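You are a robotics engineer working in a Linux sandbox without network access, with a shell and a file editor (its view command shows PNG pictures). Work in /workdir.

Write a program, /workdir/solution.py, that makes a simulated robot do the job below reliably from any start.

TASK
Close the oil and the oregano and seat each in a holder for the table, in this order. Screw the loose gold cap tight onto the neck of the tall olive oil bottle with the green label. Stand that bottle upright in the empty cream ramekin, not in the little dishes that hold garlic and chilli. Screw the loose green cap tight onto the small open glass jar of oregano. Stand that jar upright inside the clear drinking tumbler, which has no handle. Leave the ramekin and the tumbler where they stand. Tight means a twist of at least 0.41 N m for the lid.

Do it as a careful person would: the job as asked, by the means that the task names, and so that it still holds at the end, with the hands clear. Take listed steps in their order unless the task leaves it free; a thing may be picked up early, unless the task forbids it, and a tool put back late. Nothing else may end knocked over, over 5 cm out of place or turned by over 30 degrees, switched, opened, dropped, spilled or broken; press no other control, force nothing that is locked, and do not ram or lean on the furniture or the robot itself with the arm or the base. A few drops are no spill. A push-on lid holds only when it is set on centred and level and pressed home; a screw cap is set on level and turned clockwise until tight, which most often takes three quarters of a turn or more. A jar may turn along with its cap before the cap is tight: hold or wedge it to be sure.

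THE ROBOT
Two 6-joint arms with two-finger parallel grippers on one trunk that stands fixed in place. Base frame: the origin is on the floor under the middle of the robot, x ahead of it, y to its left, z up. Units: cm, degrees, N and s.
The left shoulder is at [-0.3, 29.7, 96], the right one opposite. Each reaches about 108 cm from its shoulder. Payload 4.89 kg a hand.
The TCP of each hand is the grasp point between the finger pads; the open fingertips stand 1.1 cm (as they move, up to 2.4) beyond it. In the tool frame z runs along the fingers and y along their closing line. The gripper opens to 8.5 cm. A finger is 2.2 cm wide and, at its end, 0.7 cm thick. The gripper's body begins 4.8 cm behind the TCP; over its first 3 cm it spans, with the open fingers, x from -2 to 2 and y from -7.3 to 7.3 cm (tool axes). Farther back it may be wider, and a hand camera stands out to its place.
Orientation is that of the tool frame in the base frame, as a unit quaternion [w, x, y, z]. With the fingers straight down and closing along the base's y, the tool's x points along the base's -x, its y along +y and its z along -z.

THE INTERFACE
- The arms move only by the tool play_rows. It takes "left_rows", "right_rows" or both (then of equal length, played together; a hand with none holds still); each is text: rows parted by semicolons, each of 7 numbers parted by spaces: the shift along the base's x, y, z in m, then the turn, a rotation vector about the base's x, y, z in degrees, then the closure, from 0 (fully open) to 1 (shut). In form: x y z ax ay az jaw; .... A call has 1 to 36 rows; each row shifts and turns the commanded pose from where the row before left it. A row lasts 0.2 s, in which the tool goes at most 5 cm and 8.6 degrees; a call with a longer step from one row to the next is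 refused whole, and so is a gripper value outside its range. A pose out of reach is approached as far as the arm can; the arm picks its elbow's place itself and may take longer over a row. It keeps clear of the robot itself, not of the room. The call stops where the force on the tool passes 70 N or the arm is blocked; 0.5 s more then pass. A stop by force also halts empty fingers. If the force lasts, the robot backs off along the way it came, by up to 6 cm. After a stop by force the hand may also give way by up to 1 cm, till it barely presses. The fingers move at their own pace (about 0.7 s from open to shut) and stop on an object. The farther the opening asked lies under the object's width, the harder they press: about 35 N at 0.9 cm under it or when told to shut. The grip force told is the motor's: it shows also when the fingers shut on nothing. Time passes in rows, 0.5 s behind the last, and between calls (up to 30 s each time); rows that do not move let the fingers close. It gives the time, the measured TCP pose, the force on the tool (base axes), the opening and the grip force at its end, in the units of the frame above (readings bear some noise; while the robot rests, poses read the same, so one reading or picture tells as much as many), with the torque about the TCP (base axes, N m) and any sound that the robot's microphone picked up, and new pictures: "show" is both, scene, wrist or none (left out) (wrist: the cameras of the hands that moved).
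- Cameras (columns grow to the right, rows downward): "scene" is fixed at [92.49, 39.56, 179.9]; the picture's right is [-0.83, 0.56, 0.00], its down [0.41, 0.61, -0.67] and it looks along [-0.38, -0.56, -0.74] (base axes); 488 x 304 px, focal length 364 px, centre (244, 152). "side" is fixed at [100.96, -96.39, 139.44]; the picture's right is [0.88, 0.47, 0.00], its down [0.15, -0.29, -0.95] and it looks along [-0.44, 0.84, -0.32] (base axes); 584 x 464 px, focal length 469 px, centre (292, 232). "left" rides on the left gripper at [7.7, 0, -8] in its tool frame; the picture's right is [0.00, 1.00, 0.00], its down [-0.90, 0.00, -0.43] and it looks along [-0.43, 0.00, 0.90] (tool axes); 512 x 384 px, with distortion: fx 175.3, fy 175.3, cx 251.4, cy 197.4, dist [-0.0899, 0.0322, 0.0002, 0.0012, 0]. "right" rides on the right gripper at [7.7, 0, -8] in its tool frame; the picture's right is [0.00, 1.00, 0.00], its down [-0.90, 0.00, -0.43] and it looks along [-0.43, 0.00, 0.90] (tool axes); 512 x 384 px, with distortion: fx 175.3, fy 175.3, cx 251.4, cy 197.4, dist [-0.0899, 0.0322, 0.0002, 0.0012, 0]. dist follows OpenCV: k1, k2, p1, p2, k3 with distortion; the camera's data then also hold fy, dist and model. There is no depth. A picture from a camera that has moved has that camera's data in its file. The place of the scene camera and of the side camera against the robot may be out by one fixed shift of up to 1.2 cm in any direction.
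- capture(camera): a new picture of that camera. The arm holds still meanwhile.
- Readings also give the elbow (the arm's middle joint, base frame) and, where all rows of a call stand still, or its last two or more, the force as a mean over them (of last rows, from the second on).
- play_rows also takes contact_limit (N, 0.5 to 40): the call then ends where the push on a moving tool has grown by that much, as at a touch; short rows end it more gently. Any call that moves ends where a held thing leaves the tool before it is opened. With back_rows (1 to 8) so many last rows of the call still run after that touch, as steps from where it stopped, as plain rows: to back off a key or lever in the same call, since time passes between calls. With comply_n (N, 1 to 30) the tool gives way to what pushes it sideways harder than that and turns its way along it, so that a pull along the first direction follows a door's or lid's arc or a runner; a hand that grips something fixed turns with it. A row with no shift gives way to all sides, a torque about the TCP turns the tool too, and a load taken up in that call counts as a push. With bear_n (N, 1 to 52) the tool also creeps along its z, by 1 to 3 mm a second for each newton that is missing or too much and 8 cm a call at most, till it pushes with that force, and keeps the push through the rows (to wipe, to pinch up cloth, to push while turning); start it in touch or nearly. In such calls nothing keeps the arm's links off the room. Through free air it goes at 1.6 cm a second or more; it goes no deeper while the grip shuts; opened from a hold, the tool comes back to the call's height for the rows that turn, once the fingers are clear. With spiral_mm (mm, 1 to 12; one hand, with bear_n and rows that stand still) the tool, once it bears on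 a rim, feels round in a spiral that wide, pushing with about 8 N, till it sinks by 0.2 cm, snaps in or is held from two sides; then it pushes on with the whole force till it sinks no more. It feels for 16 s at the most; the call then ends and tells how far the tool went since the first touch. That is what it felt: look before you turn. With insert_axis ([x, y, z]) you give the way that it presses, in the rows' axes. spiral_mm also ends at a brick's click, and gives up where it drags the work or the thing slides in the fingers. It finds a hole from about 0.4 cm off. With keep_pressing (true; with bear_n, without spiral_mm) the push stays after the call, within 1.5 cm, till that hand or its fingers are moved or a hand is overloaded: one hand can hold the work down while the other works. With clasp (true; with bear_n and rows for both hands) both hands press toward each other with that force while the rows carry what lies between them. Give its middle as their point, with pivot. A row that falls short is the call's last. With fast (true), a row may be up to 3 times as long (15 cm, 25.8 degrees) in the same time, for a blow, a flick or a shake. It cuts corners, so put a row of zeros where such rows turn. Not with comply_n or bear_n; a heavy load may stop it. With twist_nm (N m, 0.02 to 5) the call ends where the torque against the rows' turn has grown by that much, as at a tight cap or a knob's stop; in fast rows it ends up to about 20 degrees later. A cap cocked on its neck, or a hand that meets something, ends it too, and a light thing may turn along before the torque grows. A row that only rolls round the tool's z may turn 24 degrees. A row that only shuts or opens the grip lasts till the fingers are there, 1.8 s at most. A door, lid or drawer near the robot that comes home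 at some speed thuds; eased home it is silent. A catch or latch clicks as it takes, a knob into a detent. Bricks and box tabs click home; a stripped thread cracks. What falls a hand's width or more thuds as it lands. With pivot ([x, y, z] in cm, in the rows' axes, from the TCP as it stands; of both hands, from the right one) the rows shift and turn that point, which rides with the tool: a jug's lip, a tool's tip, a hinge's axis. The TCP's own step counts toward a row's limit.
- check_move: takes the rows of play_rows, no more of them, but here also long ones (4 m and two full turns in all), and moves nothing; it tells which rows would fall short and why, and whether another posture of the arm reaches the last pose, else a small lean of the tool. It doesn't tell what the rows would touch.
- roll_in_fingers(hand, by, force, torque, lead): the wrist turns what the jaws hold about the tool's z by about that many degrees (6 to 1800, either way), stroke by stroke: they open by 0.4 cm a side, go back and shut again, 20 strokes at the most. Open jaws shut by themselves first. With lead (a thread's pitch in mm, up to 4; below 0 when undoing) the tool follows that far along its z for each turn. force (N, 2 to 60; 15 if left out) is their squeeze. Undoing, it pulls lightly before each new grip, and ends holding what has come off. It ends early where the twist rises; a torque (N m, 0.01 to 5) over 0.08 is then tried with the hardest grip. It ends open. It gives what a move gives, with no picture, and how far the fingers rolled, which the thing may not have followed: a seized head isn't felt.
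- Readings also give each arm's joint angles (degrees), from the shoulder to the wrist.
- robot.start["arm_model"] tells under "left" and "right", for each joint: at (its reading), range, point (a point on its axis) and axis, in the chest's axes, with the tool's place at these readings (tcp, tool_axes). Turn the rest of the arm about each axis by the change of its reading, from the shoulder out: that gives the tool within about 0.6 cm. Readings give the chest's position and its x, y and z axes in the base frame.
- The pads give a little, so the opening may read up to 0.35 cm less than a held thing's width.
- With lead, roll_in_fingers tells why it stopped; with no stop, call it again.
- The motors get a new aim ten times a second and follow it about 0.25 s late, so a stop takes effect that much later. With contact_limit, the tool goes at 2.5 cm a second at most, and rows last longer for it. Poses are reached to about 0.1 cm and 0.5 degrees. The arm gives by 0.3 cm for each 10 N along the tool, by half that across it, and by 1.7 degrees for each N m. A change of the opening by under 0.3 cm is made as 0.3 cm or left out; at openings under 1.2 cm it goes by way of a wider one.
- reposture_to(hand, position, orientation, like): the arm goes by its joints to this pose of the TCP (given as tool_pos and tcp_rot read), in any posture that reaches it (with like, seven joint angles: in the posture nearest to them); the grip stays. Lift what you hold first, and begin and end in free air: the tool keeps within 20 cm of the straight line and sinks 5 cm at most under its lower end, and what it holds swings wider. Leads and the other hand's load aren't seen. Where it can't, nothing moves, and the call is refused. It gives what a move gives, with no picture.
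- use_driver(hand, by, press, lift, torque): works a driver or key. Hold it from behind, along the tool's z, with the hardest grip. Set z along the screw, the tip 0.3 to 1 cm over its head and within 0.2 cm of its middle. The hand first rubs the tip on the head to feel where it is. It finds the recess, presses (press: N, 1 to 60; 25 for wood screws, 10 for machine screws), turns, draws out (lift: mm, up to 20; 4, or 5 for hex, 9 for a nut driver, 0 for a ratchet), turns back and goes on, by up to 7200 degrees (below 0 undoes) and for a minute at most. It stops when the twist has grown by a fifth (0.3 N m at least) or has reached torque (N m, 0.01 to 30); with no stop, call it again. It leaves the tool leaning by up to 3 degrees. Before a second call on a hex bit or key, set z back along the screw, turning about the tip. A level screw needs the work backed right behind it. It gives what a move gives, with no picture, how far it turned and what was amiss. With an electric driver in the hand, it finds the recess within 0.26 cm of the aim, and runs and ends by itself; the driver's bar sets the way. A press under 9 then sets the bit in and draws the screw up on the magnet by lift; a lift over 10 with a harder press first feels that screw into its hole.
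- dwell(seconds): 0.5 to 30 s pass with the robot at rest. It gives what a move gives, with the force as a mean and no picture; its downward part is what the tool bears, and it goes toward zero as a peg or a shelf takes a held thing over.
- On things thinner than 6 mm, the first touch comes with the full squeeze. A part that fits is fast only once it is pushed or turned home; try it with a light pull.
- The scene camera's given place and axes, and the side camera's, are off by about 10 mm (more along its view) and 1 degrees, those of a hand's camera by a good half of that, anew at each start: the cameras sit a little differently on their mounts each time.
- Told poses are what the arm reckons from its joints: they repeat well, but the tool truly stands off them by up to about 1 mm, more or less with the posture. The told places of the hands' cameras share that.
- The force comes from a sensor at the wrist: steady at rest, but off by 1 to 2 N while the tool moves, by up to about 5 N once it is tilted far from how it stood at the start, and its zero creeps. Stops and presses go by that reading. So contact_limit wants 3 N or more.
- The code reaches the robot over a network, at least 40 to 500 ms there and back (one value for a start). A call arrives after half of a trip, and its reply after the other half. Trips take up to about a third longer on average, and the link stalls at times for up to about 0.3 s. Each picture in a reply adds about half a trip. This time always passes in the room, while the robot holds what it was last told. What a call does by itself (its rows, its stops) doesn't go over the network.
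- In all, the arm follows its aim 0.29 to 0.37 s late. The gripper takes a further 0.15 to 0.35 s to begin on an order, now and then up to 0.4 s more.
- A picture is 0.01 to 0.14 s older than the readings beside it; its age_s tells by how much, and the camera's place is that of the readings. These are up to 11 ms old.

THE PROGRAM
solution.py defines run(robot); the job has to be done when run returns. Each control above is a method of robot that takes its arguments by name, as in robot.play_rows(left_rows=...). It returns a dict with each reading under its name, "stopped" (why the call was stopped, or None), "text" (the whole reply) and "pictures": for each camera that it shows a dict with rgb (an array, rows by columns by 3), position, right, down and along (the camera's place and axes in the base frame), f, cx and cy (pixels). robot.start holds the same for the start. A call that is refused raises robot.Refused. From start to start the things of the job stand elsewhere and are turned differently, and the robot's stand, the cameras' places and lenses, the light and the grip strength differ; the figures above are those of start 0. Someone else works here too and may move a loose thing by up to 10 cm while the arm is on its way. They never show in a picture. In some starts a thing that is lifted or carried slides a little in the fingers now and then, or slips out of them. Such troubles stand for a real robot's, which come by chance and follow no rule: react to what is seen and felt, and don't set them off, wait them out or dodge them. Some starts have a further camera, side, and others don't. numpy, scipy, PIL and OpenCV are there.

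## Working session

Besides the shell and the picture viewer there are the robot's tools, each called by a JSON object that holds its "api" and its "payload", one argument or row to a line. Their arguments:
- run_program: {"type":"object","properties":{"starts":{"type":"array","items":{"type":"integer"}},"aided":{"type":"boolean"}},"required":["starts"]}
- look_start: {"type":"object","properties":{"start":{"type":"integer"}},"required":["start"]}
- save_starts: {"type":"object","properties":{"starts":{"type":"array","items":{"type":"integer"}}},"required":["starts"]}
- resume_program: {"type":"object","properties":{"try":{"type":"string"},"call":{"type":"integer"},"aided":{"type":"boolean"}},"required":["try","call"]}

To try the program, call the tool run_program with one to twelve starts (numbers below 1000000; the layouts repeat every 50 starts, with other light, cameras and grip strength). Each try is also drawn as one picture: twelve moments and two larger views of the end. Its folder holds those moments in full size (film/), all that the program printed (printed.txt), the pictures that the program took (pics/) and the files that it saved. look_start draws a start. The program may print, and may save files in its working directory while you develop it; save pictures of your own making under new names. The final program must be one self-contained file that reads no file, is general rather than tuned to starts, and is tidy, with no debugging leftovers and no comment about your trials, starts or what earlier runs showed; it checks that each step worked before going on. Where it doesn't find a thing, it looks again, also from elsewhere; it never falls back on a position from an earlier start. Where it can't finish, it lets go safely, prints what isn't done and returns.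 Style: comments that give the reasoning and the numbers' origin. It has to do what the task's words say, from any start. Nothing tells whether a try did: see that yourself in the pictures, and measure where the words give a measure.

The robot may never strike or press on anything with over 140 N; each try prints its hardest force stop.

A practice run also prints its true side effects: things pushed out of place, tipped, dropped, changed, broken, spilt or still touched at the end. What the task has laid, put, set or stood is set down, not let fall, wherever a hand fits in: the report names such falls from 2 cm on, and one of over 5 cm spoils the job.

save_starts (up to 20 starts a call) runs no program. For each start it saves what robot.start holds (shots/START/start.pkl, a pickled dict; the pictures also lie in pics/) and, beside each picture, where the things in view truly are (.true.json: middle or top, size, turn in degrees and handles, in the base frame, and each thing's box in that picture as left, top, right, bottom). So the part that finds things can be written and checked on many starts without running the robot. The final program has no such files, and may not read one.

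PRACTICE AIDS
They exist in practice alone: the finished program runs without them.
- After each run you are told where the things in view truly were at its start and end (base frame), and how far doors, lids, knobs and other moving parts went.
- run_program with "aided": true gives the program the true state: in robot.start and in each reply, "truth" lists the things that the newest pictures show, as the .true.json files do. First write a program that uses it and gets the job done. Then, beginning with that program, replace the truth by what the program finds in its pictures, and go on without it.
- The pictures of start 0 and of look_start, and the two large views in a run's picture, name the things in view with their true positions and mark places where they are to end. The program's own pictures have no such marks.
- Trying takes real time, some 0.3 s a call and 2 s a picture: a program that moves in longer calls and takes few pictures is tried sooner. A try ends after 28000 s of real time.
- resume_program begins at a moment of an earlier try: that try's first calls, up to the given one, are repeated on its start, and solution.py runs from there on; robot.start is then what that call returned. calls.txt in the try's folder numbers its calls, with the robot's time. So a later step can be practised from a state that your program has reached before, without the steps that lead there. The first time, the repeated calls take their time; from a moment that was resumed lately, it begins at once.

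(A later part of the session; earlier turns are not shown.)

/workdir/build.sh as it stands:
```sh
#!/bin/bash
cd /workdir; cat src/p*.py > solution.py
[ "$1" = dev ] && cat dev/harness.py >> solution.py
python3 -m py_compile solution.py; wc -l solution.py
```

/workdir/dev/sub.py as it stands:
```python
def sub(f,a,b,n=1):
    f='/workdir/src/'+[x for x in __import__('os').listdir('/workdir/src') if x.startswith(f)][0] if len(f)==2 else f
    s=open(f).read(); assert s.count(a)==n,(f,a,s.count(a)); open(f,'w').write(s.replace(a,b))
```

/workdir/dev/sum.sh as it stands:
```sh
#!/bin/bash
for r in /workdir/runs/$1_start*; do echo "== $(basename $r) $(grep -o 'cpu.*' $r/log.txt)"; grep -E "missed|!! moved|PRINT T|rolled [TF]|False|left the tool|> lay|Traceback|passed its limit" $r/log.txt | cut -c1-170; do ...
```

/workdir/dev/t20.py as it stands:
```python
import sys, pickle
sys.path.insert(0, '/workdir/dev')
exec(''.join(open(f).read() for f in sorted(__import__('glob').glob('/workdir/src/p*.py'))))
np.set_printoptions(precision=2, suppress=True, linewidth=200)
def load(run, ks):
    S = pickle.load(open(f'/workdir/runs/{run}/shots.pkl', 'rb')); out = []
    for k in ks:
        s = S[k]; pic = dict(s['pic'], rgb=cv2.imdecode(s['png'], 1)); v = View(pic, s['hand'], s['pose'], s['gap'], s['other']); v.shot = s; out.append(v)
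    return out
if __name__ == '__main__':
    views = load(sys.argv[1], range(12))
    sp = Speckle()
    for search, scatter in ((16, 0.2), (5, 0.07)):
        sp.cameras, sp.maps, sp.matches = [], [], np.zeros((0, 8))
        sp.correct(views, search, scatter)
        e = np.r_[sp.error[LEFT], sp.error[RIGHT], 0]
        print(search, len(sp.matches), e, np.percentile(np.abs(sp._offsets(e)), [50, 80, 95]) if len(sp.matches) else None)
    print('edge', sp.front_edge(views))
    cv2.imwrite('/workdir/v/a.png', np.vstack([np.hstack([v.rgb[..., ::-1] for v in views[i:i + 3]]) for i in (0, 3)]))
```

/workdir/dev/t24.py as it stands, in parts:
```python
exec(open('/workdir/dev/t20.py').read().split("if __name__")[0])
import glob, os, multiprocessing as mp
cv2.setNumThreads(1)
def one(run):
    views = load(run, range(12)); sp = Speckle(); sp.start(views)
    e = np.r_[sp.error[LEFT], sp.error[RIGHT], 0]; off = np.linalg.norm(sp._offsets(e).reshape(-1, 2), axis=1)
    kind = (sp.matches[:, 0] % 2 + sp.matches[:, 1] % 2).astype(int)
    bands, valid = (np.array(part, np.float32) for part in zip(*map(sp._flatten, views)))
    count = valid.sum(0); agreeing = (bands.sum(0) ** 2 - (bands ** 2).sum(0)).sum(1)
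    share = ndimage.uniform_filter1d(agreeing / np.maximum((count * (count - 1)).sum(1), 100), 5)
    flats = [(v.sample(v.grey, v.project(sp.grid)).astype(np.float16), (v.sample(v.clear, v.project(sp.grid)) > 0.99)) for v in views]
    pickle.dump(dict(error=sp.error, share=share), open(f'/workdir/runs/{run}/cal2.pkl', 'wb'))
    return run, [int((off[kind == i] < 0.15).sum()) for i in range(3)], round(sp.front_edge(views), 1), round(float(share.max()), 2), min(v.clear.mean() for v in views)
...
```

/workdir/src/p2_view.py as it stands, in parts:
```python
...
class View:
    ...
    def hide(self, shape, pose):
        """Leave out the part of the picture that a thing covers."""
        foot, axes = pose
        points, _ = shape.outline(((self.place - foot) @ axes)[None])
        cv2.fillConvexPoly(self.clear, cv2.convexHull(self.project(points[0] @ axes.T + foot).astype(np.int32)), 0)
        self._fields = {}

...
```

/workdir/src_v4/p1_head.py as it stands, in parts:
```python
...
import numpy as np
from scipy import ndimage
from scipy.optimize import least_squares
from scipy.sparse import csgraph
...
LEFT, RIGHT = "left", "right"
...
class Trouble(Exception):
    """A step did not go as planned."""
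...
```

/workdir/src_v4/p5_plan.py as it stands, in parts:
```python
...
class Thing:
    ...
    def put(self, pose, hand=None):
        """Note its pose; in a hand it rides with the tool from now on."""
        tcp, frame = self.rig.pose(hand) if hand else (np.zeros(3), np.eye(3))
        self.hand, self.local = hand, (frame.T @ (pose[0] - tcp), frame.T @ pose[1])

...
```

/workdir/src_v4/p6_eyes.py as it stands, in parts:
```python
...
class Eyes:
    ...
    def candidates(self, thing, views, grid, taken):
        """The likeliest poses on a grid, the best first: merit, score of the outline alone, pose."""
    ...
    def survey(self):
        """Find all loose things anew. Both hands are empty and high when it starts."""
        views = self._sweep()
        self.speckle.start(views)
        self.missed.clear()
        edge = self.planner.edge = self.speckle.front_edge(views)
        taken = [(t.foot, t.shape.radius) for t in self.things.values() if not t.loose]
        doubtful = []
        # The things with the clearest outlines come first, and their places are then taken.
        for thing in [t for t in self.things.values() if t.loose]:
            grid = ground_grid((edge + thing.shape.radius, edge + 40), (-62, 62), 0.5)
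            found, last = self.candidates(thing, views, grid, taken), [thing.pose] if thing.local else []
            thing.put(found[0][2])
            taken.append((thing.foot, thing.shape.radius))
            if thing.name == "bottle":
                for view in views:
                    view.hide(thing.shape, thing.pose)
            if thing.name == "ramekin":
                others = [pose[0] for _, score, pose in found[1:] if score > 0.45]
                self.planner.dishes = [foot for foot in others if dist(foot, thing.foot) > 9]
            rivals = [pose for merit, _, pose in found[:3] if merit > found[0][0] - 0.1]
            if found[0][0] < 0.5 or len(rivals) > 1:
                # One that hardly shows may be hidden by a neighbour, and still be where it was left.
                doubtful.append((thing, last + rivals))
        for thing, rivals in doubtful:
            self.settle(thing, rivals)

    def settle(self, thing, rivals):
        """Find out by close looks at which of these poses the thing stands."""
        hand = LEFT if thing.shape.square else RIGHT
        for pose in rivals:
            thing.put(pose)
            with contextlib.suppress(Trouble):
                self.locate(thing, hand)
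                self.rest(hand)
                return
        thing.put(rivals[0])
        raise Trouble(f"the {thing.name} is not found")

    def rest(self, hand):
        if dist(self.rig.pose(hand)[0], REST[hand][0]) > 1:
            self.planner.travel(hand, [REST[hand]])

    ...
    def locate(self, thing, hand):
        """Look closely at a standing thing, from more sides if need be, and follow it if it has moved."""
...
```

View /workdir/v/a.png

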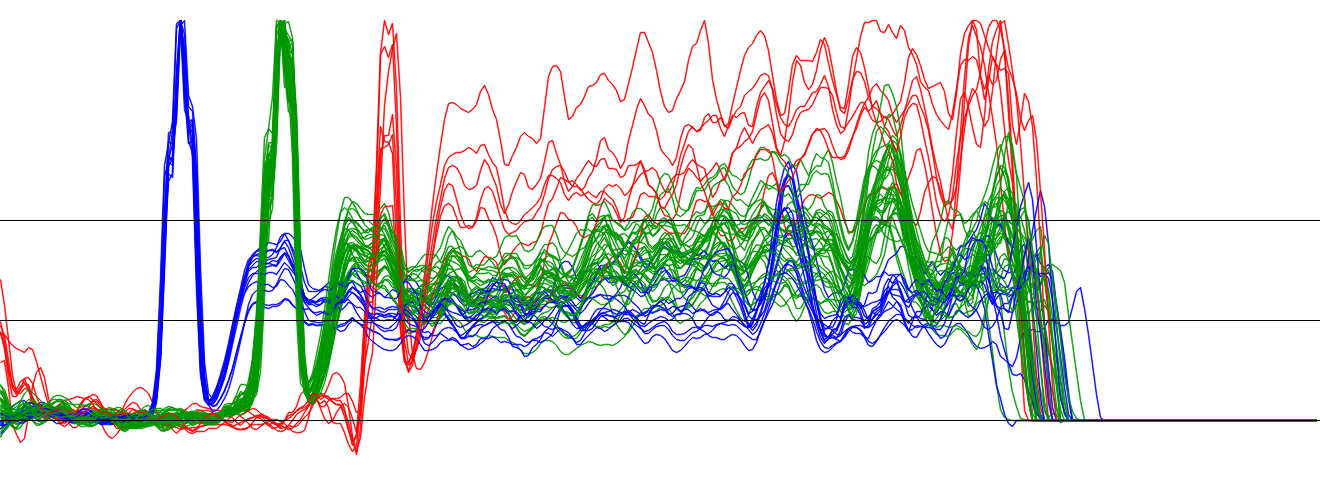

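```bash
cd /workdir; cat > /tmp/e.py <<'EOF'
exec(open('/workdir/dev/sub.py').read())
sub('p2', '''        share = ndimage.uniform_filter1d(agreeing / np.maximum((count * (count - 1)).sum(1), 100), 5)
        return float(self.grid[np.argmax(share > 0.5 * share.max()), 0, 0]) + 0.5
''', '''        pairs = (count * (count - 1)).sum(1)
        share = agreeing / np.maximum(pairs, 100)
        # The step that fits best, from no agreement up to the usual one; the edge's own line begins 0.4 early.
        level = np.percentile(share[pairs > 100], 70)
        return float(self.grid[np.cumsum(share - level / 2).argmin(), 0, 0]) + 0.4
''')
sub('p1', "from scipy import ndimage\n", "")
sub('p6', '''            found, last = self.candidates(thing, views, grid, taken), [thing.pose] if thing.local else []
            thing.put(found[0][2])
            taken.append((thing.foot, thing.shape.radius))
            if thing.name == "bottle":
                for view in views:
                    view.hide(thing.shape, thing.pose)
''', '''            found, last = self.candidates(thing, views, grid, taken), [thing.pose] if thing.local else []
            # It is the one thing that idle hands do not pass over: they stay up until its place is sure.
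            if thing.name == "bottle" and found[0][0] < self.SURE:
                raise Trouble("the bottle is not found")
            thing.put(found[0][2])
            taken.append((thing.foot, thing.shape.radius))
            if thing.name == "bottle":
                for view in views:
                    view.hide(thing.shape, thing.pose)
                continue
''')
sub('p6', '''        hand = LEFT if thing.shape.square else RIGHT
        for pose in rivals:
            thing.put(pose)
            with contextlib.suppress(Trouble):
                self.locate(thing, hand)
                self.rest(hand)
''', '''        for pose in rivals:
            thing.put(pose)
            with contextlib.suppress(Trouble):
                self.locate(thing, RIGHT)
                self.rest(RIGHT)
''')
EOF
python3 /tmp/e.py; grep -n ndimage src/*.py; sed -i 's/^import glob, os/from scipy import ndimage\nimport glob, os/' dev/t24.py; python3 dev/t24.py | tr '|' '\n' | awk '{print $6}' | sort -n | uniq -c | tr '\n' ';'; grep -h "left the tool" runs/0{12,13,15,19,22,23,24,25,26}_*/log.txt -B3 | grep -v "PRINT" | cut -c1-110
```

```text
      1 ;     10 54.4;      3 54.6;      1 59.0;     11 59.2;     16 59.4;      6 59.6;      3 64.6;      3 64.8;      1 65.4;  84.0     candidates gold cap [15, 16] 0.85 0.85 [63.1 10. ] | 0.13 0.39 [51.1 -0.6] err [ 0.07 -0.03  0.  ] 
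  86.6     confirm gold cap [15, 16, 17] score 0.88 True [63.07  9.97 91.4 ] err [ 0.07 -0.03  0.  ] tilt 0.0/
  97.0     shut_on gold cap  [63.04 10.   91.4 ] err [ 0.04 -0.    0.  ] tilt 0.0/0 gap 3.19 
 111.1   call 54 play_rows STOP stopped in row 7 (right hand): the held thing left the tool; the commanded pos
--
  82.5     candidates gold cap [15, 16] 0.86 0.86 [63.1 10. ] | 0.18 0.38 [50.8 -0.6] err [ 0.09 -0.03  0.  ] 
  85.3     confirm gold cap [15, 16, 17] score 0.88 True [63.05  9.99 91.4 ] err [ 0.05 -0.01  0.  ] tilt 0.0/
  96.0     shut_on gold cap  [63.04 10.   91.4 ] err [ 0.04 -0.    0.  ] tilt 0.0/0 gap 3.19 
 111.8   call 51 play_rows STOP stopped in row 8 (right hand): the held thing left the tool; the commanded pos
--
 103.1     candidates gold cap [17, 18] 0.83 0.83 [73.   9.9] | -0.01 0.29 [85.5 -1.8] err [-0.02 -0.13  0.  ]
 105.9     confirm gold cap [17, 18, 19] score 0.86 True [72.96  9.89 91.4 ] err [-0.04 -0.11  0.  ] tilt 0.0/
 118.1     shut_on gold cap  [72.96  9.89 91.4 ] err [-0.04 -0.11  0.  ] tilt 0.0/0 gap 3.23 
 151.1   call 57 play_rows STOP stopped in row 6 (right hand): the held thing left the tool; the commanded pos
--
 567.9     candidates jar [55, 56] 0.76 0.76 [ 84.8 -18.2] | 0.27 0.27 [ 87.6 -14.6] err [-0.01 -0.01  0.  ] t
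 570.5     confirm jar [55, 56, 57] score 0.75 True [ 84.81 -18.23  91.4 ] err [ 0.01 -0.03  0.  ] tilt 0.0/0 
 580.0     shut_on jar  [ 84.81 -18.24  91.4 ] err [ 0.01 -0.04  0.  ] tilt 0.0/0 gap 3.89 
 582.5   call 225 play_rows STOP stopped in row 12 (right hand): the held thing left the tool; the commanded p
--
 899.2 > let_go (call 440)
 900.7   !! moved green cap [70.7, -21.8, 97.0] -> [66.9, -22.1, 92.3] tilt 180 calls 440 441
 900.7   call 441 play_rows STOP stopped in row 4 (right hand): the held thing left the tool; the commanded po
--
 612.0     candidates jar [58, 59] 0.75 0.75 [72.5  9.5] | 0.21 0.21 [61.8 -2.6] err [ 0.01 -0.05  0.  ] tilt 
 615.0     confirm jar [58, 59, 60] score 0.75 True [72.51  9.47 91.4 ] err [ 0.01 -0.03  0.  ] tilt 0.0/0  
 623.4     shut_on jar  [72.51  9.46 91.4 ] err [ 0.01 -0.04  0.  ] tilt 0.0/0 gap 3.88 
 628.2   call 252 play_rows STOP stopped in row 5 (right hand): the held thing left the tool; the commanded po
 628.2   call 252 play_rows ['heard: thud']
--
 451.8 > set_down green cap (call 161)
 459.9   call 162 play_rows STOP stopped in row 29 (right hand): the force on the tool passed its limit at 72 
 459.9   call 162 play_rows ['stops so far: 1, the hardest at 72 N']
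 460.9   call 163 play_rows STOP stopped in row 1 (left hand): the held thing left the tool; the commanded pos
 460.9   call 163 play_rows ['stops so far: 1, the hardest at 72 N']
--
 672.4     candidates jar [52, 53] 0.77 0.77 [82.6 -8.1] | 0.28 0.28 [86.8  4.2] err [-0.08 -0.    0.  ] tilt 
 676.4     confirm jar [54] score 0.82 True [82.6  -8.09 91.4 ] err [-0.1   0.01  0.  ] tilt 0.0/0  
 689.4     shut_on jar  [82.61 -8.11 91.4 ] err [-0.09 -0.01  0.  ] tilt 0.0/0 gap 3.92 
 692.4   call 231 play_rows STOP stopped in row 11 (right hand): the held thing left the tool; the commanded p
--
 801.2     confirm jar [78] score 0.75 True [ 74.09 -15.72  93.55] err [ 0.09 -0.06  0.05] tilt 90.0/90  
 814.1     shut_on jar  [ 74.05 -15.75  93.55] err [ 0.15 -0.09  0.05] tilt 90.0/90 gap 3.89 
 814.1 > set_down jar (call 284)
 818.4   call 286 play_rows STOP stopped in row 5 (right hand): the held thing left the tool; the commanded po
--
 137.3     candidates gold cap [18, 19] 0.85 0.85 [68. 10.] | 0.09 0.19 [73.6 22.9] err [0.01 0.01 0.  ] tilt 
 140.9     confirm gold cap [20] score 0.91 True [67.99  9.96 91.4 ] err [-0.01 -0.04  0.  ] tilt 0.0/0  
 152.1     shut_on gold cap  [67.96  9.99 91.4 ] err [-0.04 -0.01  0.  ] tilt 0.0/0 gap 3.21 
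 191.8   call 58 play_rows STOP stopped in row 5 (right hand): the held thing left the tool; the commanded pos
--
 558.7     candidates jar [44, 45] 0.76 0.76 [ 64.7 -20.9] | 0.18 0.18 [ 75.8 -27.4] err [-0.06  0.11  0.  ] t
 562.4     confirm jar [46] score 0.80 True [ 64.74 -20.91  91.4 ] err [-0.06  0.09  0.  ] tilt 0.0/0  
 573.2     shut_on jar  [ 64.74 -20.9   91.4 ] err [-0.06  0.1   0.  ] tilt 0.0/0 gap 3.88 
 576.5   call 215 play_rows STOP stopped in row 12 (right hand): the held thing left the tool; the commanded p
 576.5   call 215 play_rows ['heard: thud']
```

```bash
cd /workdir; cat > /tmp/e.py <<'EOF'
exec(open('/workdir/dev/sub.py').read())
sub('p2', '''        # The step that fits best, from no agreement up to the usual one; the edge's own line begins 0.4 early.
        level = np.percentile(share[pairs > 100], 70)
        return float(self.grid[np.cumsum(share - level / 2).argmin(), 0, 0]) + 0.4
''', '''        # The step that fits best, from no agreement up to the usual one. The blur puts it 0.9 early.
        level = np.percentile(share[pairs > 100], 70)
        return float(self.grid[np.cumsum(share - level / 2).argmin(), 0, 0]) + 0.9
''')
EOF
python3 /tmp/e.py; ./build.sh dev
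```

```text
1794 solution.py
```

{"api": "run_program", "payload": {
  "starts": [202,212,213,214,215,216,217,218,219,220,221,222],
  "aided": true
}}

```text
start 202: the program ran to its end; ended at 620 s after 218 calls; force stops 0; side effects: none; picture: runs/027_start202/film.png
truly, at the start (base frame, cm): olive oil bottle middle [69.1, 10.1, 105.8], turned -22.0 degrees; ramekin middle [86.6, 21.4, 93.7], turned 93.0 degrees; spice jar middle [67.7, -24.6, 96.4], turned 114.0 degrees; tumbler middle [77.0, -26.8, 96.0], turned -4.0 degrees
truly, at the end (base frame, cm): olive oil bottle middle [86.4, 21.7, 106.6], turned -9.0 degrees; ramekin middle [86.4, 21.7, 93.7], turned 94.0 degrees; spice jar middle [81.3, -29.7, 97.6], turned 97.0 degrees; tumbler middle [81.8, -29.7, 96.0], turned -4.0 degrees; lid middle [86.4, 21.7, 120.3], turned 60.0 degrees; lid middle [81.3, -29.7, 102.0], turned 132.0 degrees
truly, parts that move: top drawer slides from 0 (shut) to 575 (open) mm: 0 at the start, 0 to 0 on the way, 0 at the end; back left burner knob turns from 0 (shut) to 165 (open) degrees: 0 at the start, 0 to 0 on the way, 0 at the end; second drawer slides from 0 (shut) to 575 (open) mm: 0 at the start, 0 to 0 on the way, 0 at the end; kitchen scale tare button slides from 0 (shut) to 2 (open) mm: -0 at the start, -0 to -0 on the way, -0 at the end
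Both are closed and stand in their holders.

start 212: the program ran to its end; ended at 604 s after 224 calls; force stops 0; side effects: none; picture: runs/027_start212/film.png
truly, at the start (base frame, cm): olive oil bottle middle [77.2, 2.4, 105.8], turned -115.0 degrees; ramekin middle [74.6, 44.9, 93.7], turned 132.0 degrees; spice jar middle [86.8, 0.0, 96.4], turned 47.0 degrees; tumbler middle [86.8, -26.4, 96.0], turned 75.0 degrees
truly, at the end (base frame, cm): olive oil bottle middle [74.7, 44.9, 106.6], turned -77.0 degrees; ramekin middle [74.6, 44.9, 93.7], turned 132.0 degrees; spice jar middle [86.7, -26.6, 97.6], turned 34.0 degrees; tumbler middle [86.8, -26.4, 96.0], turned 75.0 degrees; lid middle [74.7, 44.9, 120.3], turned 28.0 degrees
truly, parts that move: back left burner knob turns from 0 (shut) to 165 (open) degrees: 0 at the start, 0 to 0 on the way, 0 at the end; top drawer slides from 0 (shut) to 575 (open) mm: 0 at the start, 0 to 0 on the way, 0 at the end; second drawer slides from 0 (shut) to 575 (open) mm: 0 at the start, 0 to 0 on the way, 0 at the end; front left burner knob turns from 0 (shut) to 165 (open) degrees: 0 at the start, 0 to 0 on the way, 0 at the end; kitchen scale tare button slides from 0 (shut) to 2 (open) mm: -0 at the start, -0 to -0 on the way, -0 at the end
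Both are closed and stand in their holders.

start 213: the program ran to its end; ended at 607 s after 238 calls; force stops 0; side effects: none; picture: runs/027_start213/film.png
truly, at the start (base frame, cm): olive oil bottle middle [66.9, 25.4, 105.8], turned -22.0 degrees; ramekin middle [74.9, 38.7, 93.7], turned 26.0 degrees; spice jar middle [62.7, -4.5, 96.4], turned -15.0 degrees; tumbler middle [69.8, -18.5, 96.0], turned -108.0 degrees
truly, at the end (base frame, cm): olive oil bottle middle [74.9, 38.6, 106.6], turned 11.0 degrees; ramekin middle [74.9, 38.6, 93.7], turned 26.0 degrees; spice jar middle [70.2, -19.0, 97.6], turned -32.0 degrees; tumbler middle [69.8, -18.5, 96.0], turned -108.0 degrees; lid middle [74.9, 38.6, 120.3], turned 15.0 degrees; lid middle [70.2, -19.0, 102.0], turned -32.0 degrees
truly, parts that move: back left burner knob turns from 0 (shut) to 165 (open) degrees: 0 at the start, 0 to 0 on the way, 0 at the end; top drawer slides from 0 (shut) to 575 (open) mm: 0 at the start, 0 to 0 on the way, 0 at the end; front left burner knob turns from 0 (shut) to 165 (open) degrees: 0 at the start, 0 to 0 on the way, 0 at the end; second drawer slides from 0 (shut) to 575 (open) mm: 0 at the start, 0 to 0 on the way, 0 at the end; kitchen scale tare button slides from 0 (shut) to 2 (open) mm: -0 at the start, -0 to -0 on the way, -0 at the end
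Both are closed and stand in their holders.

start 214: the program ran to its end; ended at 532 s after 201 calls; force stops 0; side effects: none; picture: runs/027_start214/film.png
truly, at the start (base frame, cm): olive oil bottle middle [63.8, 14.0, 105.8], turned 9.0 degrees; ramekin middle [66.7, 34.5, 93.7], turned -117.0 degrees; spice jar middle [84.9, -18.3, 96.4], turned 144.0 degrees; tumbler middle [79.6, -28.5, 96.0], turned 91.0 degrees
truly, at the end (base frame, cm): olive oil bottle middle [66.6, 34.5, 106.6], turned 2.0 degrees; ramekin middle [66.7, 34.5, 93.7], turned -117.0 degrees; spice jar middle [79.4, -28.7, 97.6], turned 137.0 degrees; tumbler middle [79.6, -28.5, 96.0], turned 91.0 degrees; lid middle [66.6, 34.5, 120.3], turned -9.0 degrees; lid middle [79.4, -28.7, 102.0], turned -97.0 degrees
truly, parts that move: back left burner knob turns from 0 (shut) to 165 (open) degrees: 0 at the start, 0 to 0 on the way, 0 at the end; top drawer slides from 0 (shut) to 575 (open) mm: 0 at the start, 0 to 0 on the way, 0 at the end; second drawer slides from 0 (shut) to 575 (open) mm: 0 at the start, 0 to 0 on the way, 0 at the end; front left burner knob turns from 0 (shut) to 165 (open) degrees: 0 at the start, 0 to 0 on the way, 0 at the end
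Both are closed and stand in their holders.

start 215: the program ran to its end; ended at 585 s after 214 calls; force stops 0; side effects: none; picture: runs/027_start215/film.png
truly, at the start (base frame, cm): olive oil bottle middle [82.8, -2.3, 105.8], turned 26.0 degrees; ramekin middle [79.5, 40.9, 93.7], turned -108.0 degrees; spice jar middle [78.1, -15.2, 96.4], turned 19.0 degrees; tumbler middle [77.4, -36.4, 96.0], turned -146.0 degrees
truly, at the end (base frame, cm): olive oil bottle middle [79.6, 40.9, 106.6], turned 97.0 degrees; ramekin middle [79.5, 40.9, 93.7], turned -108.0 degrees; spice jar middle [77.6, -37.5, 97.6], turned -14.0 degrees; tumbler middle [77.4, -36.4, 96.0], turned -146.0 degrees; lid middle [79.6, 40.9, 120.3], turned 58.0 degrees; lid middle [77.6, -37.5, 102.0], turned 72.0 degrees
truly, parts that move: back left burner knob turns from 0 (shut) to 165 (open) degrees: 0 at the start, 0 to 0 on the way, 0 at the end; top drawer slides from 0 (shut) to 575 (open) mm: 0 at the start, 0 to 0 on the way, 0 at the end; second drawer slides from 0 (shut) to 575 (open) mm: 0 at the start, 0 to 0 on the way, 0 at the end; kitchen scale tare button slides from 0 (shut) to 2 (open) mm: -0 at the start, -0 to -0 on the way, -0 at the end
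Both are closed and stand in their holders.

start 216: the program ran to its end; ended at 550 s after 226 calls; force stops 0; side effects: none; picture: runs/027_start216/film.png
truly, at the start (base frame, cm): olive oil bottle middle [66.9, 14.0, 105.8], turned 17.0 degrees; ramekin middle [74.2, 36.2, 93.7], turned -6.0 degrees; spice jar middle [79.3, -14.2, 96.4], turned 144.0 degrees; tumbler middle [60.4, -41.7, 96.0], turned 142.0 degrees
truly, at the end (base frame, cm): olive oil bottle middle [74.1, 36.2, 106.6], turned 0.0 degrees; ramekin middle [74.1, 36.2, 93.7], turned -6.0 degrees; spice jar middle [60.3, -41.6, 97.6], turned 118.0 degrees; tumbler middle [60.4, -41.7, 96.0], turned 142.0 degrees; lid middle [74.1, 36.2, 120.4], turned 20.0 degrees; lid middle [60.3, -41.6, 102.0], turned 80.0 degrees
truly, parts that move: kitchen scale tare button slides from 0 (shut) to 2 (open) mm: -0 at the start, -0 to -0 on the way, -0 at the end; top drawer slides from 0 (shut) to 575 (open) mm: 0 at the start, 0 to 0 on the way, 0 at the end; second drawer slides from 0 (shut) to 575 (open) mm: 0 at the start, 0 to 0 on the way, 0 at the end; back left burner knob turns from 0 (shut) to 165 (open) degrees: 0 at the start, 0 to 0 on the way, 0 at the end; front left burner knob turns from 0 (shut) to 165 (open) degrees: 0 at the start, 0 to 0 on the way, 0 at the end
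Both are closed and stand in their holders.

start 217: the program ran to its end; ended at 576 s after 231 calls; force stops 0; side effects: none; picture: runs/027_start217/film.png
truly, at the start (base frame, cm): olive oil bottle middle [59.8, -2.9, 105.8], turned 174.0 degrees; ramekin middle [64.6, 44.0, 93.7], turned 172.0 degrees; spice jar middle [80.9, -17.9, 96.4], turned 110.0 degrees; tumbler middle [60.8, -37.0, 96.0], turned -39.0 degrees
truly, at the end (base frame, cm): olive oil bottle middle [64.6, 44.0, 106.6], turned -169.0 degrees; ramekin middle [64.6, 44.0, 93.7], turned 172.0 degrees; spice jar middle [60.8, -36.8, 97.6], turned 93.0 degrees; tumbler middle [60.8, -37.0, 96.0], turned -39.0 degrees; lid middle [64.6, 44.0, 120.3], turned -104.0 degrees; lid middle [60.8, -36.8, 102.0], turned 90.0 degrees
truly, parts that move: kitchen scale tare button slides from 0 (shut) to 2 (open) mm: -0 at the start, -0 to -0 on the way, -0 at the end; back left burner knob turns from 0 (shut) to 165 (open) degrees: 0 at the start, 0 to 0 on the way, 0 at the end; top drawer slides from 0 (shut) to 575 (open) mm: 0 at the start, 0 to 0 on the way, 0 at the end; second drawer slides from 0 (shut) to 575 (open) mm: 0 at the start, 0 to 0 on the way, 0 at the end; front left burner knob turns from 0 (shut) to 165 (open) degrees: 0 at the start, 0 to 0 on the way, 0 at the end
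Both are closed and stand in their holders.

start 218: the program ran to its end; ended at 677 s after 243 calls; force stops 0; side effects: none; picture: runs/027_start218/film.png
truly, at the start (base frame, cm): olive oil bottle middle [65.9, 21.4, 105.8], turned 26.0 degrees; ramekin middle [66.6, 43.4, 93.7], turned -63.0 degrees; spice jar middle [79.4, -12.5, 96.4], turned 89.0 degrees; tumbler middle [70.4, -25.4, 96.0], turned 125.0 degrees
truly, at the end (base frame, cm): olive oil bottle middle [66.5, 43.3, 106.6], turned 11.0 degrees; ramekin middle [66.5, 43.4, 93.7], turned -63.0 degrees; spice jar middle [70.3, -25.5, 97.6], turned 65.0 degrees; tumbler middle [70.4, -25.4, 96.0], turned 125.0 degrees; lid middle [66.5, 43.3, 120.3], turned 80.0 degrees; lid middle [70.3, -25.5, 102.0], turned 88.0 degrees
truly, parts that move: back left burner knob turns from 0 (shut) to 165 (open) degrees: 0 at the start, 0 to 0 on the way, 0 at the end; top drawer slides from 0 (shut) to 575 (open) mm: 0 at the start, 0 to 0 on the way, 0 at the end; front left burner knob turns from 0 (shut) to 165 (open) degrees: 0 at the start, 0 to 0 on the way, 0 at the end; second drawer slides from 0 (shut) to 575 (open) mm: 0 at the start, 0 to 0 on the way, 0 at the end
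Both are closed and stand in their holders.

start 219: the program ran to its end; ended at 577 s after 227 calls; force stops 0; side effects: none; picture: runs/027_start219/film.png
truly, at the start (base frame, cm): olive oil bottle middle [75.6, 11.0, 105.8], turned 173.0 degrees; ramekin middle [77.5, 21.3, 93.7], turned 161.0 degrees; spice jar middle [73.9, -14.9, 96.4], turned 127.0 degrees; tumbler middle [82.4, -29.0, 96.0], turned 54.0 degrees
truly, at the end (base frame, cm): olive oil bottle middle [77.4, 21.3, 106.6], turned 170.0 degrees; ramekin middle [77.5, 21.3, 93.7], turned 161.0 degrees; spice jar middle [82.2, -28.9, 97.6], turned 104.0 degrees; tumbler middle [82.4, -29.0, 96.0], turned 54.0 degrees; lid middle [77.4, 21.3, 120.3], turned 29.0 degrees; lid middle [82.2, -28.9, 102.0], turned 47.0 degrees
truly, parts that move: back left burner knob turns from 0 (shut) to 165 (open) degrees: 0 at the start, 0 to 0 on the way, 0 at the end; top drawer slides from 0 (shut) to 575 (open) mm: 0 at the start, 0 to 0 on the way, 0 at the end; second drawer slides from 0 (shut) to 575 (open) mm: 0 at the start, 0 to 0 on the way, 0 at the end
Both are closed and stand in their holders.

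start 220: the program ran to its end; ended at 555 s after 229 calls; force stops 0; side effects: none; picture: runs/027_start220/film.png
truly, at the start (base frame, cm): olive oil bottle middle [77.0, 2.2, 105.8], turned -8.0 degrees; ramekin middle [67.3, 35.7, 93.7], turned 95.0 degrees; spice jar middle [63.6, -8.5, 96.4], turned -87.0 degrees; tumbler middle [68.9, -31.9, 96.0], turned -19.0 degrees
truly, at the end (base frame, cm): olive oil bottle middle [67.2, 35.7, 106.6], turned 6.0 degrees; ramekin middle [67.1, 35.8, 93.7], turned 95.0 degrees; spice jar middle [68.6, -31.9, 97.6], turned -107.0 degrees; tumbler middle [68.9, -31.9, 96.0], turned -19.0 degrees; lid middle [67.2, 35.7, 120.3], turned 18.0 degrees; lid middle [68.6, -31.9, 102.0], turned -119.0 degrees
truly, parts that move: back left burner knob turns from 0 (shut) to 165 (open) degrees: 0 at the start, 0 to 0 on the way, 0 at the end; top drawer slides from 0 (shut) to 575 (open) mm: 0 at the start, 0 to 0 on the way, 0 at the end; second drawer slides from 0 (shut) to 575 (open) mm: 0 at the start, 0 to 0 on the way, 0 at the end; front left burner knob turns from 0 (shut) to 165 (open) degrees: 0 at the start, 0 to 0 on the way, 0 at the end
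Both are closed and stand in their holders.

start 221: the program ran to its end; ended at 645 s after 227 calls; force stops 0; side effects: none; picture: runs/027_start221/film.png
truly, at the start (base frame, cm): olive oil bottle middle [86.9, 16.0, 105.8], turned 79.0 degrees; ramekin middle [80.1, 30.5, 93.7], turned -148.0 degrees; spice jar middle [81.1, -3.0, 96.4], turned -121.0 degrees; tumbler middle [86.7, -25.0, 96.0], turned -16.0 degrees
truly, at the end (base frame, cm): olive oil bottle middle [80.0, 30.5, 106.6], turned 88.0 degrees; ramekin middle [79.9, 30.5, 93.7], turned -148.0 degrees; spice jar middle [86.5, -25.1, 97.6], turned -138.0 degrees; tumbler middle [86.7, -25.0, 96.0], turned -16.0 degrees; lid middle [80.0, 30.5, 120.3], turned 15.0 degrees
truly, parts that move: back left burner knob turns from 0 (shut) to 165 (open) degrees: 0 at the start, 0 to 0 on the way, 0 at the end; top drawer slides from 0 (shut) to 575 (open) mm: 0 at the start, 0 to 0 on the way, 0 at the end; second drawer slides from 0 (shut) to 575 (open) mm: 0 at the start, 0 to 0 on the way, 0 at the end; front left burner knob turns from 0 (shut) to 165 (open) degrees: 0 at the start, 0 to 0 on the way, 0 at the end
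Both are closed and stand in their holders.

start 222: the program ran to its end; ended at 932 s after 388 calls; force stops 0; side effects: none; picture: runs/027_start222/film.png
truly, at the start (base frame, cm): olive oil bottle middle [79.3, 29.6, 105.8], turned 5.0 degrees; ramekin middle [67.8, 26.7, 93.7], turned 68.0 degrees; spice jar middle [78.8, -9.0, 96.4], turned -49.0 degrees; tumbler middle [67.6, -16.4, 96.0], turned 82.0 degrees
truly, at the end (base frame, cm): olive oil bottle middle [75.8, -28.1, 105.8], turned -33.0 degrees; ramekin middle [67.8, 26.7, 93.7], turned 68.0 degrees; spice jar middle [78.8, -9.0, 96.4], turned -49.0 degrees; tumbler middle [67.6, -16.4, 96.0], turned 82.0 degrees; lid middle [72.1, -37.1, 92.4], turned 65.0 degrees
truly, parts that move: back left burner knob turns from 0 (shut) to 165 (open) degrees: 0 at the start, 0 to 0 on the way, 0 at the end; top drawer slides from 0 (shut) to 575 (open) mm: 0 at the start, 0 to 0 on the way, 0 at the end; second drawer slides from 0 (shut) to 575 (open) mm: 0 at the start, 0 to 0 on the way, 0 at the end; front left burner knob turns from 0 (shut) to 165 (open) degrees: 0 at the start, 0 to 0 on the way, 0 at the end
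Trouble in screwing the gold cap onto the bottle: the right hand was stopped: stopped in row 7 (right hand): the held thing left the tool; the commanded pose is now the measured one.
Trouble in screwing the gold cap onto the bottle: the gold cap stopped on the rim of the bottle.
Trouble in screwing the gold cap onto the bottle: the gold cap stopped on the rim of the bottle.
Trouble in screwing the gold cap onto the bottle: the gold cap stopped on the rim of the bottle.
Trouble in screwing the gold cap onto the bottle: the gold cap stopped on the rim of the bottle.
Trouble in screwing the gold cap onto the bottle: the gold cap stopped on the rim of the bottle.
Not done: screwing the gold cap onto the bottle; standing the bottle in the ramekin; screwing the green cap onto the jar; standing the jar in the tumbler
```

```bash
cd /workdir; dev/sum.sh 027 | grep -v "rolled True" | cut -c1-150 | head -48; echo; awk '$1>150 && $1<330' runs/027_start222/log.txt | cut -c1-170 | head -30; grep truth runs/027_start222/log.txt; echo; grep -A12 "> stand jar" runs/027_start202/log.txt | cut -c1-170;  grep -A12 "> stand jar" runs/027_start215/log.txt | cut -c1-170
```

```text
== 027_start202 cpu 70 calls 218 pics 51
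 429.2     confirm jar [37] score 0.32 False [ 67.63 -24.54  91.4 ] err [-0.07  0.06  0.  ] tilt 0.0/0  
 439.8   !! moved tumbler [77.0, -26.8, 96.0] -> [81.8, -29.7, 96.0] tilt 0 calls 153 154
 546.3     missed {'tumbler'} [40] err [-4.8   3.08  0.  ] tilt 0.0/0
== 027_start212 cpu 76 calls 224 pics 53
== 027_start213 cpu 66 calls 238 pics 54
  86.4 > lay bottle (call 33)
 322.2 > lay bottle (call 109)
 427.8     missed {'jar'} [41] err [-0.07 -0.06  0.  ] tilt 0.0/0
== 027_start214 cpu 72 calls 201 pics 48
== 027_start215 cpu 68 calls 214 pics 48
== 027_start216 cpu 45 calls 226 pics 54
 229.9 > lay bottle (call 95)
 379.4     confirm jar [43] score 0.37 False [ 79.21 -14.12  91.4 ] err [-0.09  0.08  0.  ] tilt 0.0/0  
== 027_start217 cpu 67 calls 231 pics 57
 360.4     missed {'jar'} [35] err [0.01 0.1  0.  ] tilt 0.0/0
 394.2     confirm jar [38] score 0.42 False [ 80.91 -17.8   91.4 ] err [0.01 0.1  0.  ] tilt 0.0/0  
 413.9     confirm jar [46] score 0.41 False [ 80.85 -17.58  91.4 ] err [-0.05  0.32  0.  ] tilt 0.0/0  
== 027_start218 cpu 82 calls 243 pics 56
  84.1 > lay bottle (call 40)
 360.1 > lay bottle (call 113)
== 027_start219 cpu 54 calls 227 pics 50
  84.5 > lay bottle (call 36)
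 428.0     caught False
== 027_start220 cpu 61 calls 229 pics 52
 259.9 > lay bottle (call 96)
== 027_start221 cpu 71 calls 227 pics 53
== 027_start222 cpu 156 calls 388 pics 117
 155.7   call 51 play_rows STOP stopped in row 7 (right hand): the held thing left the tool; the commanded pose is now the measured one
 155.7 PRINT Trouble in screwing the gold cap onto the bottle: the right hand was stopped: stopped in row 7 (right hand): the held thing left the tool
 314.1 PRINT Trouble in screwing the gold cap onto the bottle: the gold cap stopped on the rim of the bottle.
 328.6 > lay bottle (call 118)
 464.4 PRINT Trouble in screwing the gold cap onto the bottle: the gold cap stopped on the rim of the bottle.
 479.8 > lay bottle (call 185)
 603.5 PRINT Trouble in screwing the gold cap onto the bottle: the gold cap stopped on the rim of the bottle.
 619.4 > lay bottle (call 246)
 755.0 PRINT Trouble in screwing the gold cap onto the bottle: the gold cap stopped on the rim of the bottle.
 770.2 > lay bottle (call 314)
 906.8 PRINT Trouble in screwing the gold cap onto the bottle: the gold cap stopped on the rim of the bottle.
 921.5 > lay bottle (call 384)

 155.7   call 51 play_rows STOP stopped in row 7 (right hand): the held thing left the tool; the commanded pose is now the measured one
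 155.7 PRINT Trouble in screwing the gold cap onto the bottle: the right hand was stopped: stopped in row 7 (right hand): the held thing left the tool; the commanded pose
 155.7 > let_go (call 51)
 159.1 > survey (call 52)
 187.3     candidates bottle survey 0.60 0.60 [ 75.8 -28.4] | 0.28 0.28 [ 69.1 -56.4] err [ 0.06 -0.28  0.  ] tilt 0.0/0 yaw -3
 187.3     candidates tumbler survey 0.65 0.65 [ 67.5 -16.5] | 0.34 0.34 [66.6 26.2] err [-0.08 -0.1   0.  ] tilt 0.0/0
 187.3     candidates ramekin survey 0.73 0.73 [67.7 26.6] | 0.02 0.42 [ 93.4 -23.2] err [-0.12 -0.1   0.  ] tilt 0.0/0
 187.3     candidates green cap survey 0.71 0.71 [70.  -5.1] | 0.27 0.67 [72.7  5.5] err [-0.03 -0.08  0.  ] tilt 0.0/0 (old)
 187.3     candidates gold cap survey 0.73 0.73 [72.9  5.6] | 0.34 0.34 [100.5  22.3] err [ 0.07 -0.14  0.  ] tilt 0.0/180 (old)
 187.3     candidates jar survey 0.47 0.47 [78.9 -9. ] | 0.31 0.31 [ 61.8 -14.8] err [ 0.09 -0.04  0.  ] tilt 0.0/0
 204.9     candidates jar [31, 32] 0.68 0.68 [78.9 -9.1] | 0.26 0.26 [80.2 -6.3] err [ 0.1  -0.13  0.  ] tilt 0.0/0
 208.6 > take gold cap [ 75.76 -28.38 120.2 ] (call 78)
 217.4     candidates gold cap [33, 34] 0.84 0.84 [72.9  5.6] | -0.07 0.19 [62.8  5.6] err [ 0.11 -0.07  0.  ] tilt 0.0/180
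 220.2     confirm gold cap [35] score 0.79 True [72.95  5.66 91.4 ] err [ 0.15 -0.04  0.  ] tilt 0.0/180  
 231.8     shut_on gold cap  [72.94  5.67 91.4 ] err [0.04 0.07 0.  ] tilt 0.0/179 gap 3.23 
 260.3     carry gold cap  [ 64.58 -31.    92.27] err [ 0.08  0.1  -0.03] tilt 0.3/179 gap 3.23 F [1.6, -0.7, -0.8] T [0.18, 0.16, 0.11]
 261.9     lower gold cap 0.010760523117383514 [ 64.57 -31.02  91.41] err [0.07 0.08 0.01] tilt 0.2/179 gap 3.23 F [1.6, -0.9, 0.2] T [0.2, 0.19, 0.12]
 261.9 > take bottle (call 94)
 269.8     candidates bottle [36, 37] 0.67 0.67 [ 75.8 -28.2] | 0.44 0.44 [ 76.6 -29.7] err [ 0.09 -0.14  0.  ] tilt 0.0/0 yaw 1
 272.1     confirm bottle [38] score 0.74 True [ 75.84 -28.28  91.4 ] err [ 0.14 -0.18  0.  ] tilt 0.0/0 yaw 2  
 283.1     shut_on bottle  [ 75.85 -28.26  91.4 ] err [ 0.15 -0.16  0.  ] tilt 0.0/0 yaw 2 gap 6.16 
 283.1 > seat gold cap bottle (call 106)
 290.1     carry gold cap  [ 75.86 -28.29 122.05] err [ 0.05  0.11 -0.05] tilt 0.5/179 gap 3.23 F [1.3, -1.3, -1.2] T [0.26, 0.09, 0.12]
 293.7     lower gold cap 1.2665660412842499 [ 75.85 -28.27 120.17] err [ 0.06  0.03 -0.03] tilt 0.4/180 gap 3.23 F [1.3, -1.2, 0.4] T [0.22, 0.18, 0.11]
 311.0   call 111 play_rows ['the right tool went since the first touch: [0.59, -0.18, 0.01]']
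 314.1 PRINT Trouble in screwing the gold cap onto the bottle: the gold cap stopped on the rim of the bottle.
 314.1 > let_go (call 113)
 314.1 > set_down gold cap (call 113)
 319.4     carry gold cap  [ 71.91 -36.95  93.25] err [ 0.21  0.16 -0.25] tilt 0.3/175 gap 3.17 F [1.5, -0.9, -0.2] T [0.19, 0.17, 0.12]
 321.7     lower gold cap -0.08802435328134095 [ 71.98 -36.93  91.31] err [ 0.18  0.17 -0.19] tilt 0.3/175 gap 3.17 F [2.1, -1.1, 0.6] T [0.2, 0.2, 0.14]
 931.7 truth bottle [75.8, -28.1, 105.8] 0 [91.4, 120.2]
 931.7 truth ramekin [67.8, 26.7, 93.7] 0 [91.4, 96.0]
 931.7 truth jar [78.8, -9.0, 96.4] 0 [91.4, 101.4]
 931.7 truth tumbler [67.6, -16.4, 96.0] 0 [91.4, 100.6]
 931.7 truth gold cap [72.1, -37.1, 92.4] 180 [91.4, 93.4]
 931.7 truth green cap [70.0, -5.0, 92.3] 0 [91.4, 93.2]

 528.4 > stand jar tumbler (call 180)
 533.4 > release jar (call 181)
 546.3     missed {'tumbler'} [40] err [-4.8   3.08  0.  ] tilt 0.0/0
 550.1     candidates tumbler [40, 41] 0.82 0.82 [ 81.5 -29.5] | 0.26 0.26 [ 87.6 -36.1] err [-0.27  0.15  0.  ] tilt 0.0/0
 562.5     candidates tumbler [42, 43, 44] 0.87 0.87 [ 81.7 -29.5] | 0.23 0.23 [ 82.9 -36.9] err [-0.14  0.18  0.  ] tilt 0.0/0
 562.5 > take jar [ 81.67 -29.51  92.6 ] (call 194)
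 572.6     candidates jar [45, 46] 0.76 0.76 [ 67.5 -24.4] | 0.19 0.19 [ 81.4 -28.4] err [-0.07  0.06  0.  ] tilt 0.0/0
 576.1     confirm jar [47] score 0.85 True [ 67.55 -24.46  91.4 ] err [-0.05  0.04  0.  ] tilt 0.0/0  
 587.1     shut_on jar  [ 67.55 -24.45  91.4 ] err [-0.05  0.05  0.  ] tilt 0.0/1 gap 3.91 
 593.2     carry jar  [ 81.66 -29.51 102.45] err [-0.04  0.09 -0.05] tilt 0.0/1 gap 3.91 F [0.0, -0.3, -0.7] T [0.06, 0.0, 0.01]
 593.2     confirm tumbler [48] score 0.72 True [ 81.29 -29.73  91.4 ] err [-0.51 -0.03  0.  ] tilt 0.0/0  
 604.8     lower jar 0.009999999999990905 [ 81.22 -29.72  92.61] err [-0.08  0.08  0.01] tilt 0.0/0 gap 3.91 F [-0.4, 0.0, 1.1] T [0.0, -0.02, 0.02]
 604.8     insert jar  [ 81.22 -29.72  92.61] err [-0.08  0.08  0.01] tilt 0.0/0 gap 3.91 F [-0.4, 0.0, 1.1] T [0.0, -0.02, 0.02]
 511.4 > stand jar tumbler (call 180)
 514.8 > release jar (call 181)
 530.6     candidates tumbler [40, 41] 0.80 0.80 [ 77.2 -36.4] | 0.20 0.20 [ 82.1 -42.3] err [-0.21  0.    0.  ] tilt 0.0/0
 530.6 > take jar [ 77.18 -36.38  92.6 ] (call 188)
 538.4     candidates jar [42, 43] 0.78 0.78 [ 77.6 -15. ] | -0.11 0.23 [ 76.5 -16.9] err [-0.16  0.08  0.  ] tilt 0.0/0
 541.5     confirm jar [44] score 0.85 True [ 77.66 -15.03  91.4 ] err [-0.14  0.07  0.  ] tilt 0.0/0  
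 554.0     shut_on jar  [ 77.66 -15.04  91.4 ] err [-0.14 -0.04  0.  ] tilt 0.0/1 gap 3.86 
 560.1     carry jar  [ 77.18 -36.32 102.52] err [-0.13  0.06  0.02] tilt 0.2/1 gap 3.86 F [-0.1, -0.1, -0.8] T [0.06, -0.01, 0.02]
 560.1     confirm tumbler [45] score 0.70 True [ 77.   -36.42  91.4 ] err [-0.4  -0.02  0.  ] tilt 0.0/0  
 570.9     lower jar -0.02003155849213556 [ 77.02 -36.44  92.58] err [-0.09  0.04 -0.02] tilt 0.3/0 gap 3.86 F [0.2, -0.5, 1.6] T [0.09, 0.07, 0.03]
 570.9     insert jar  [ 77.02 -36.44  92.58] err [-0.09  0.04 -0.02] tilt 0.3/0 gap 3.86 F [0.2, -0.5, 1.6] T [0.09, 0.07, 0.03]
 570.9 > release jar 1.2 (call 207)
 575.4 > check_stands jar tumbler (call 209)
```

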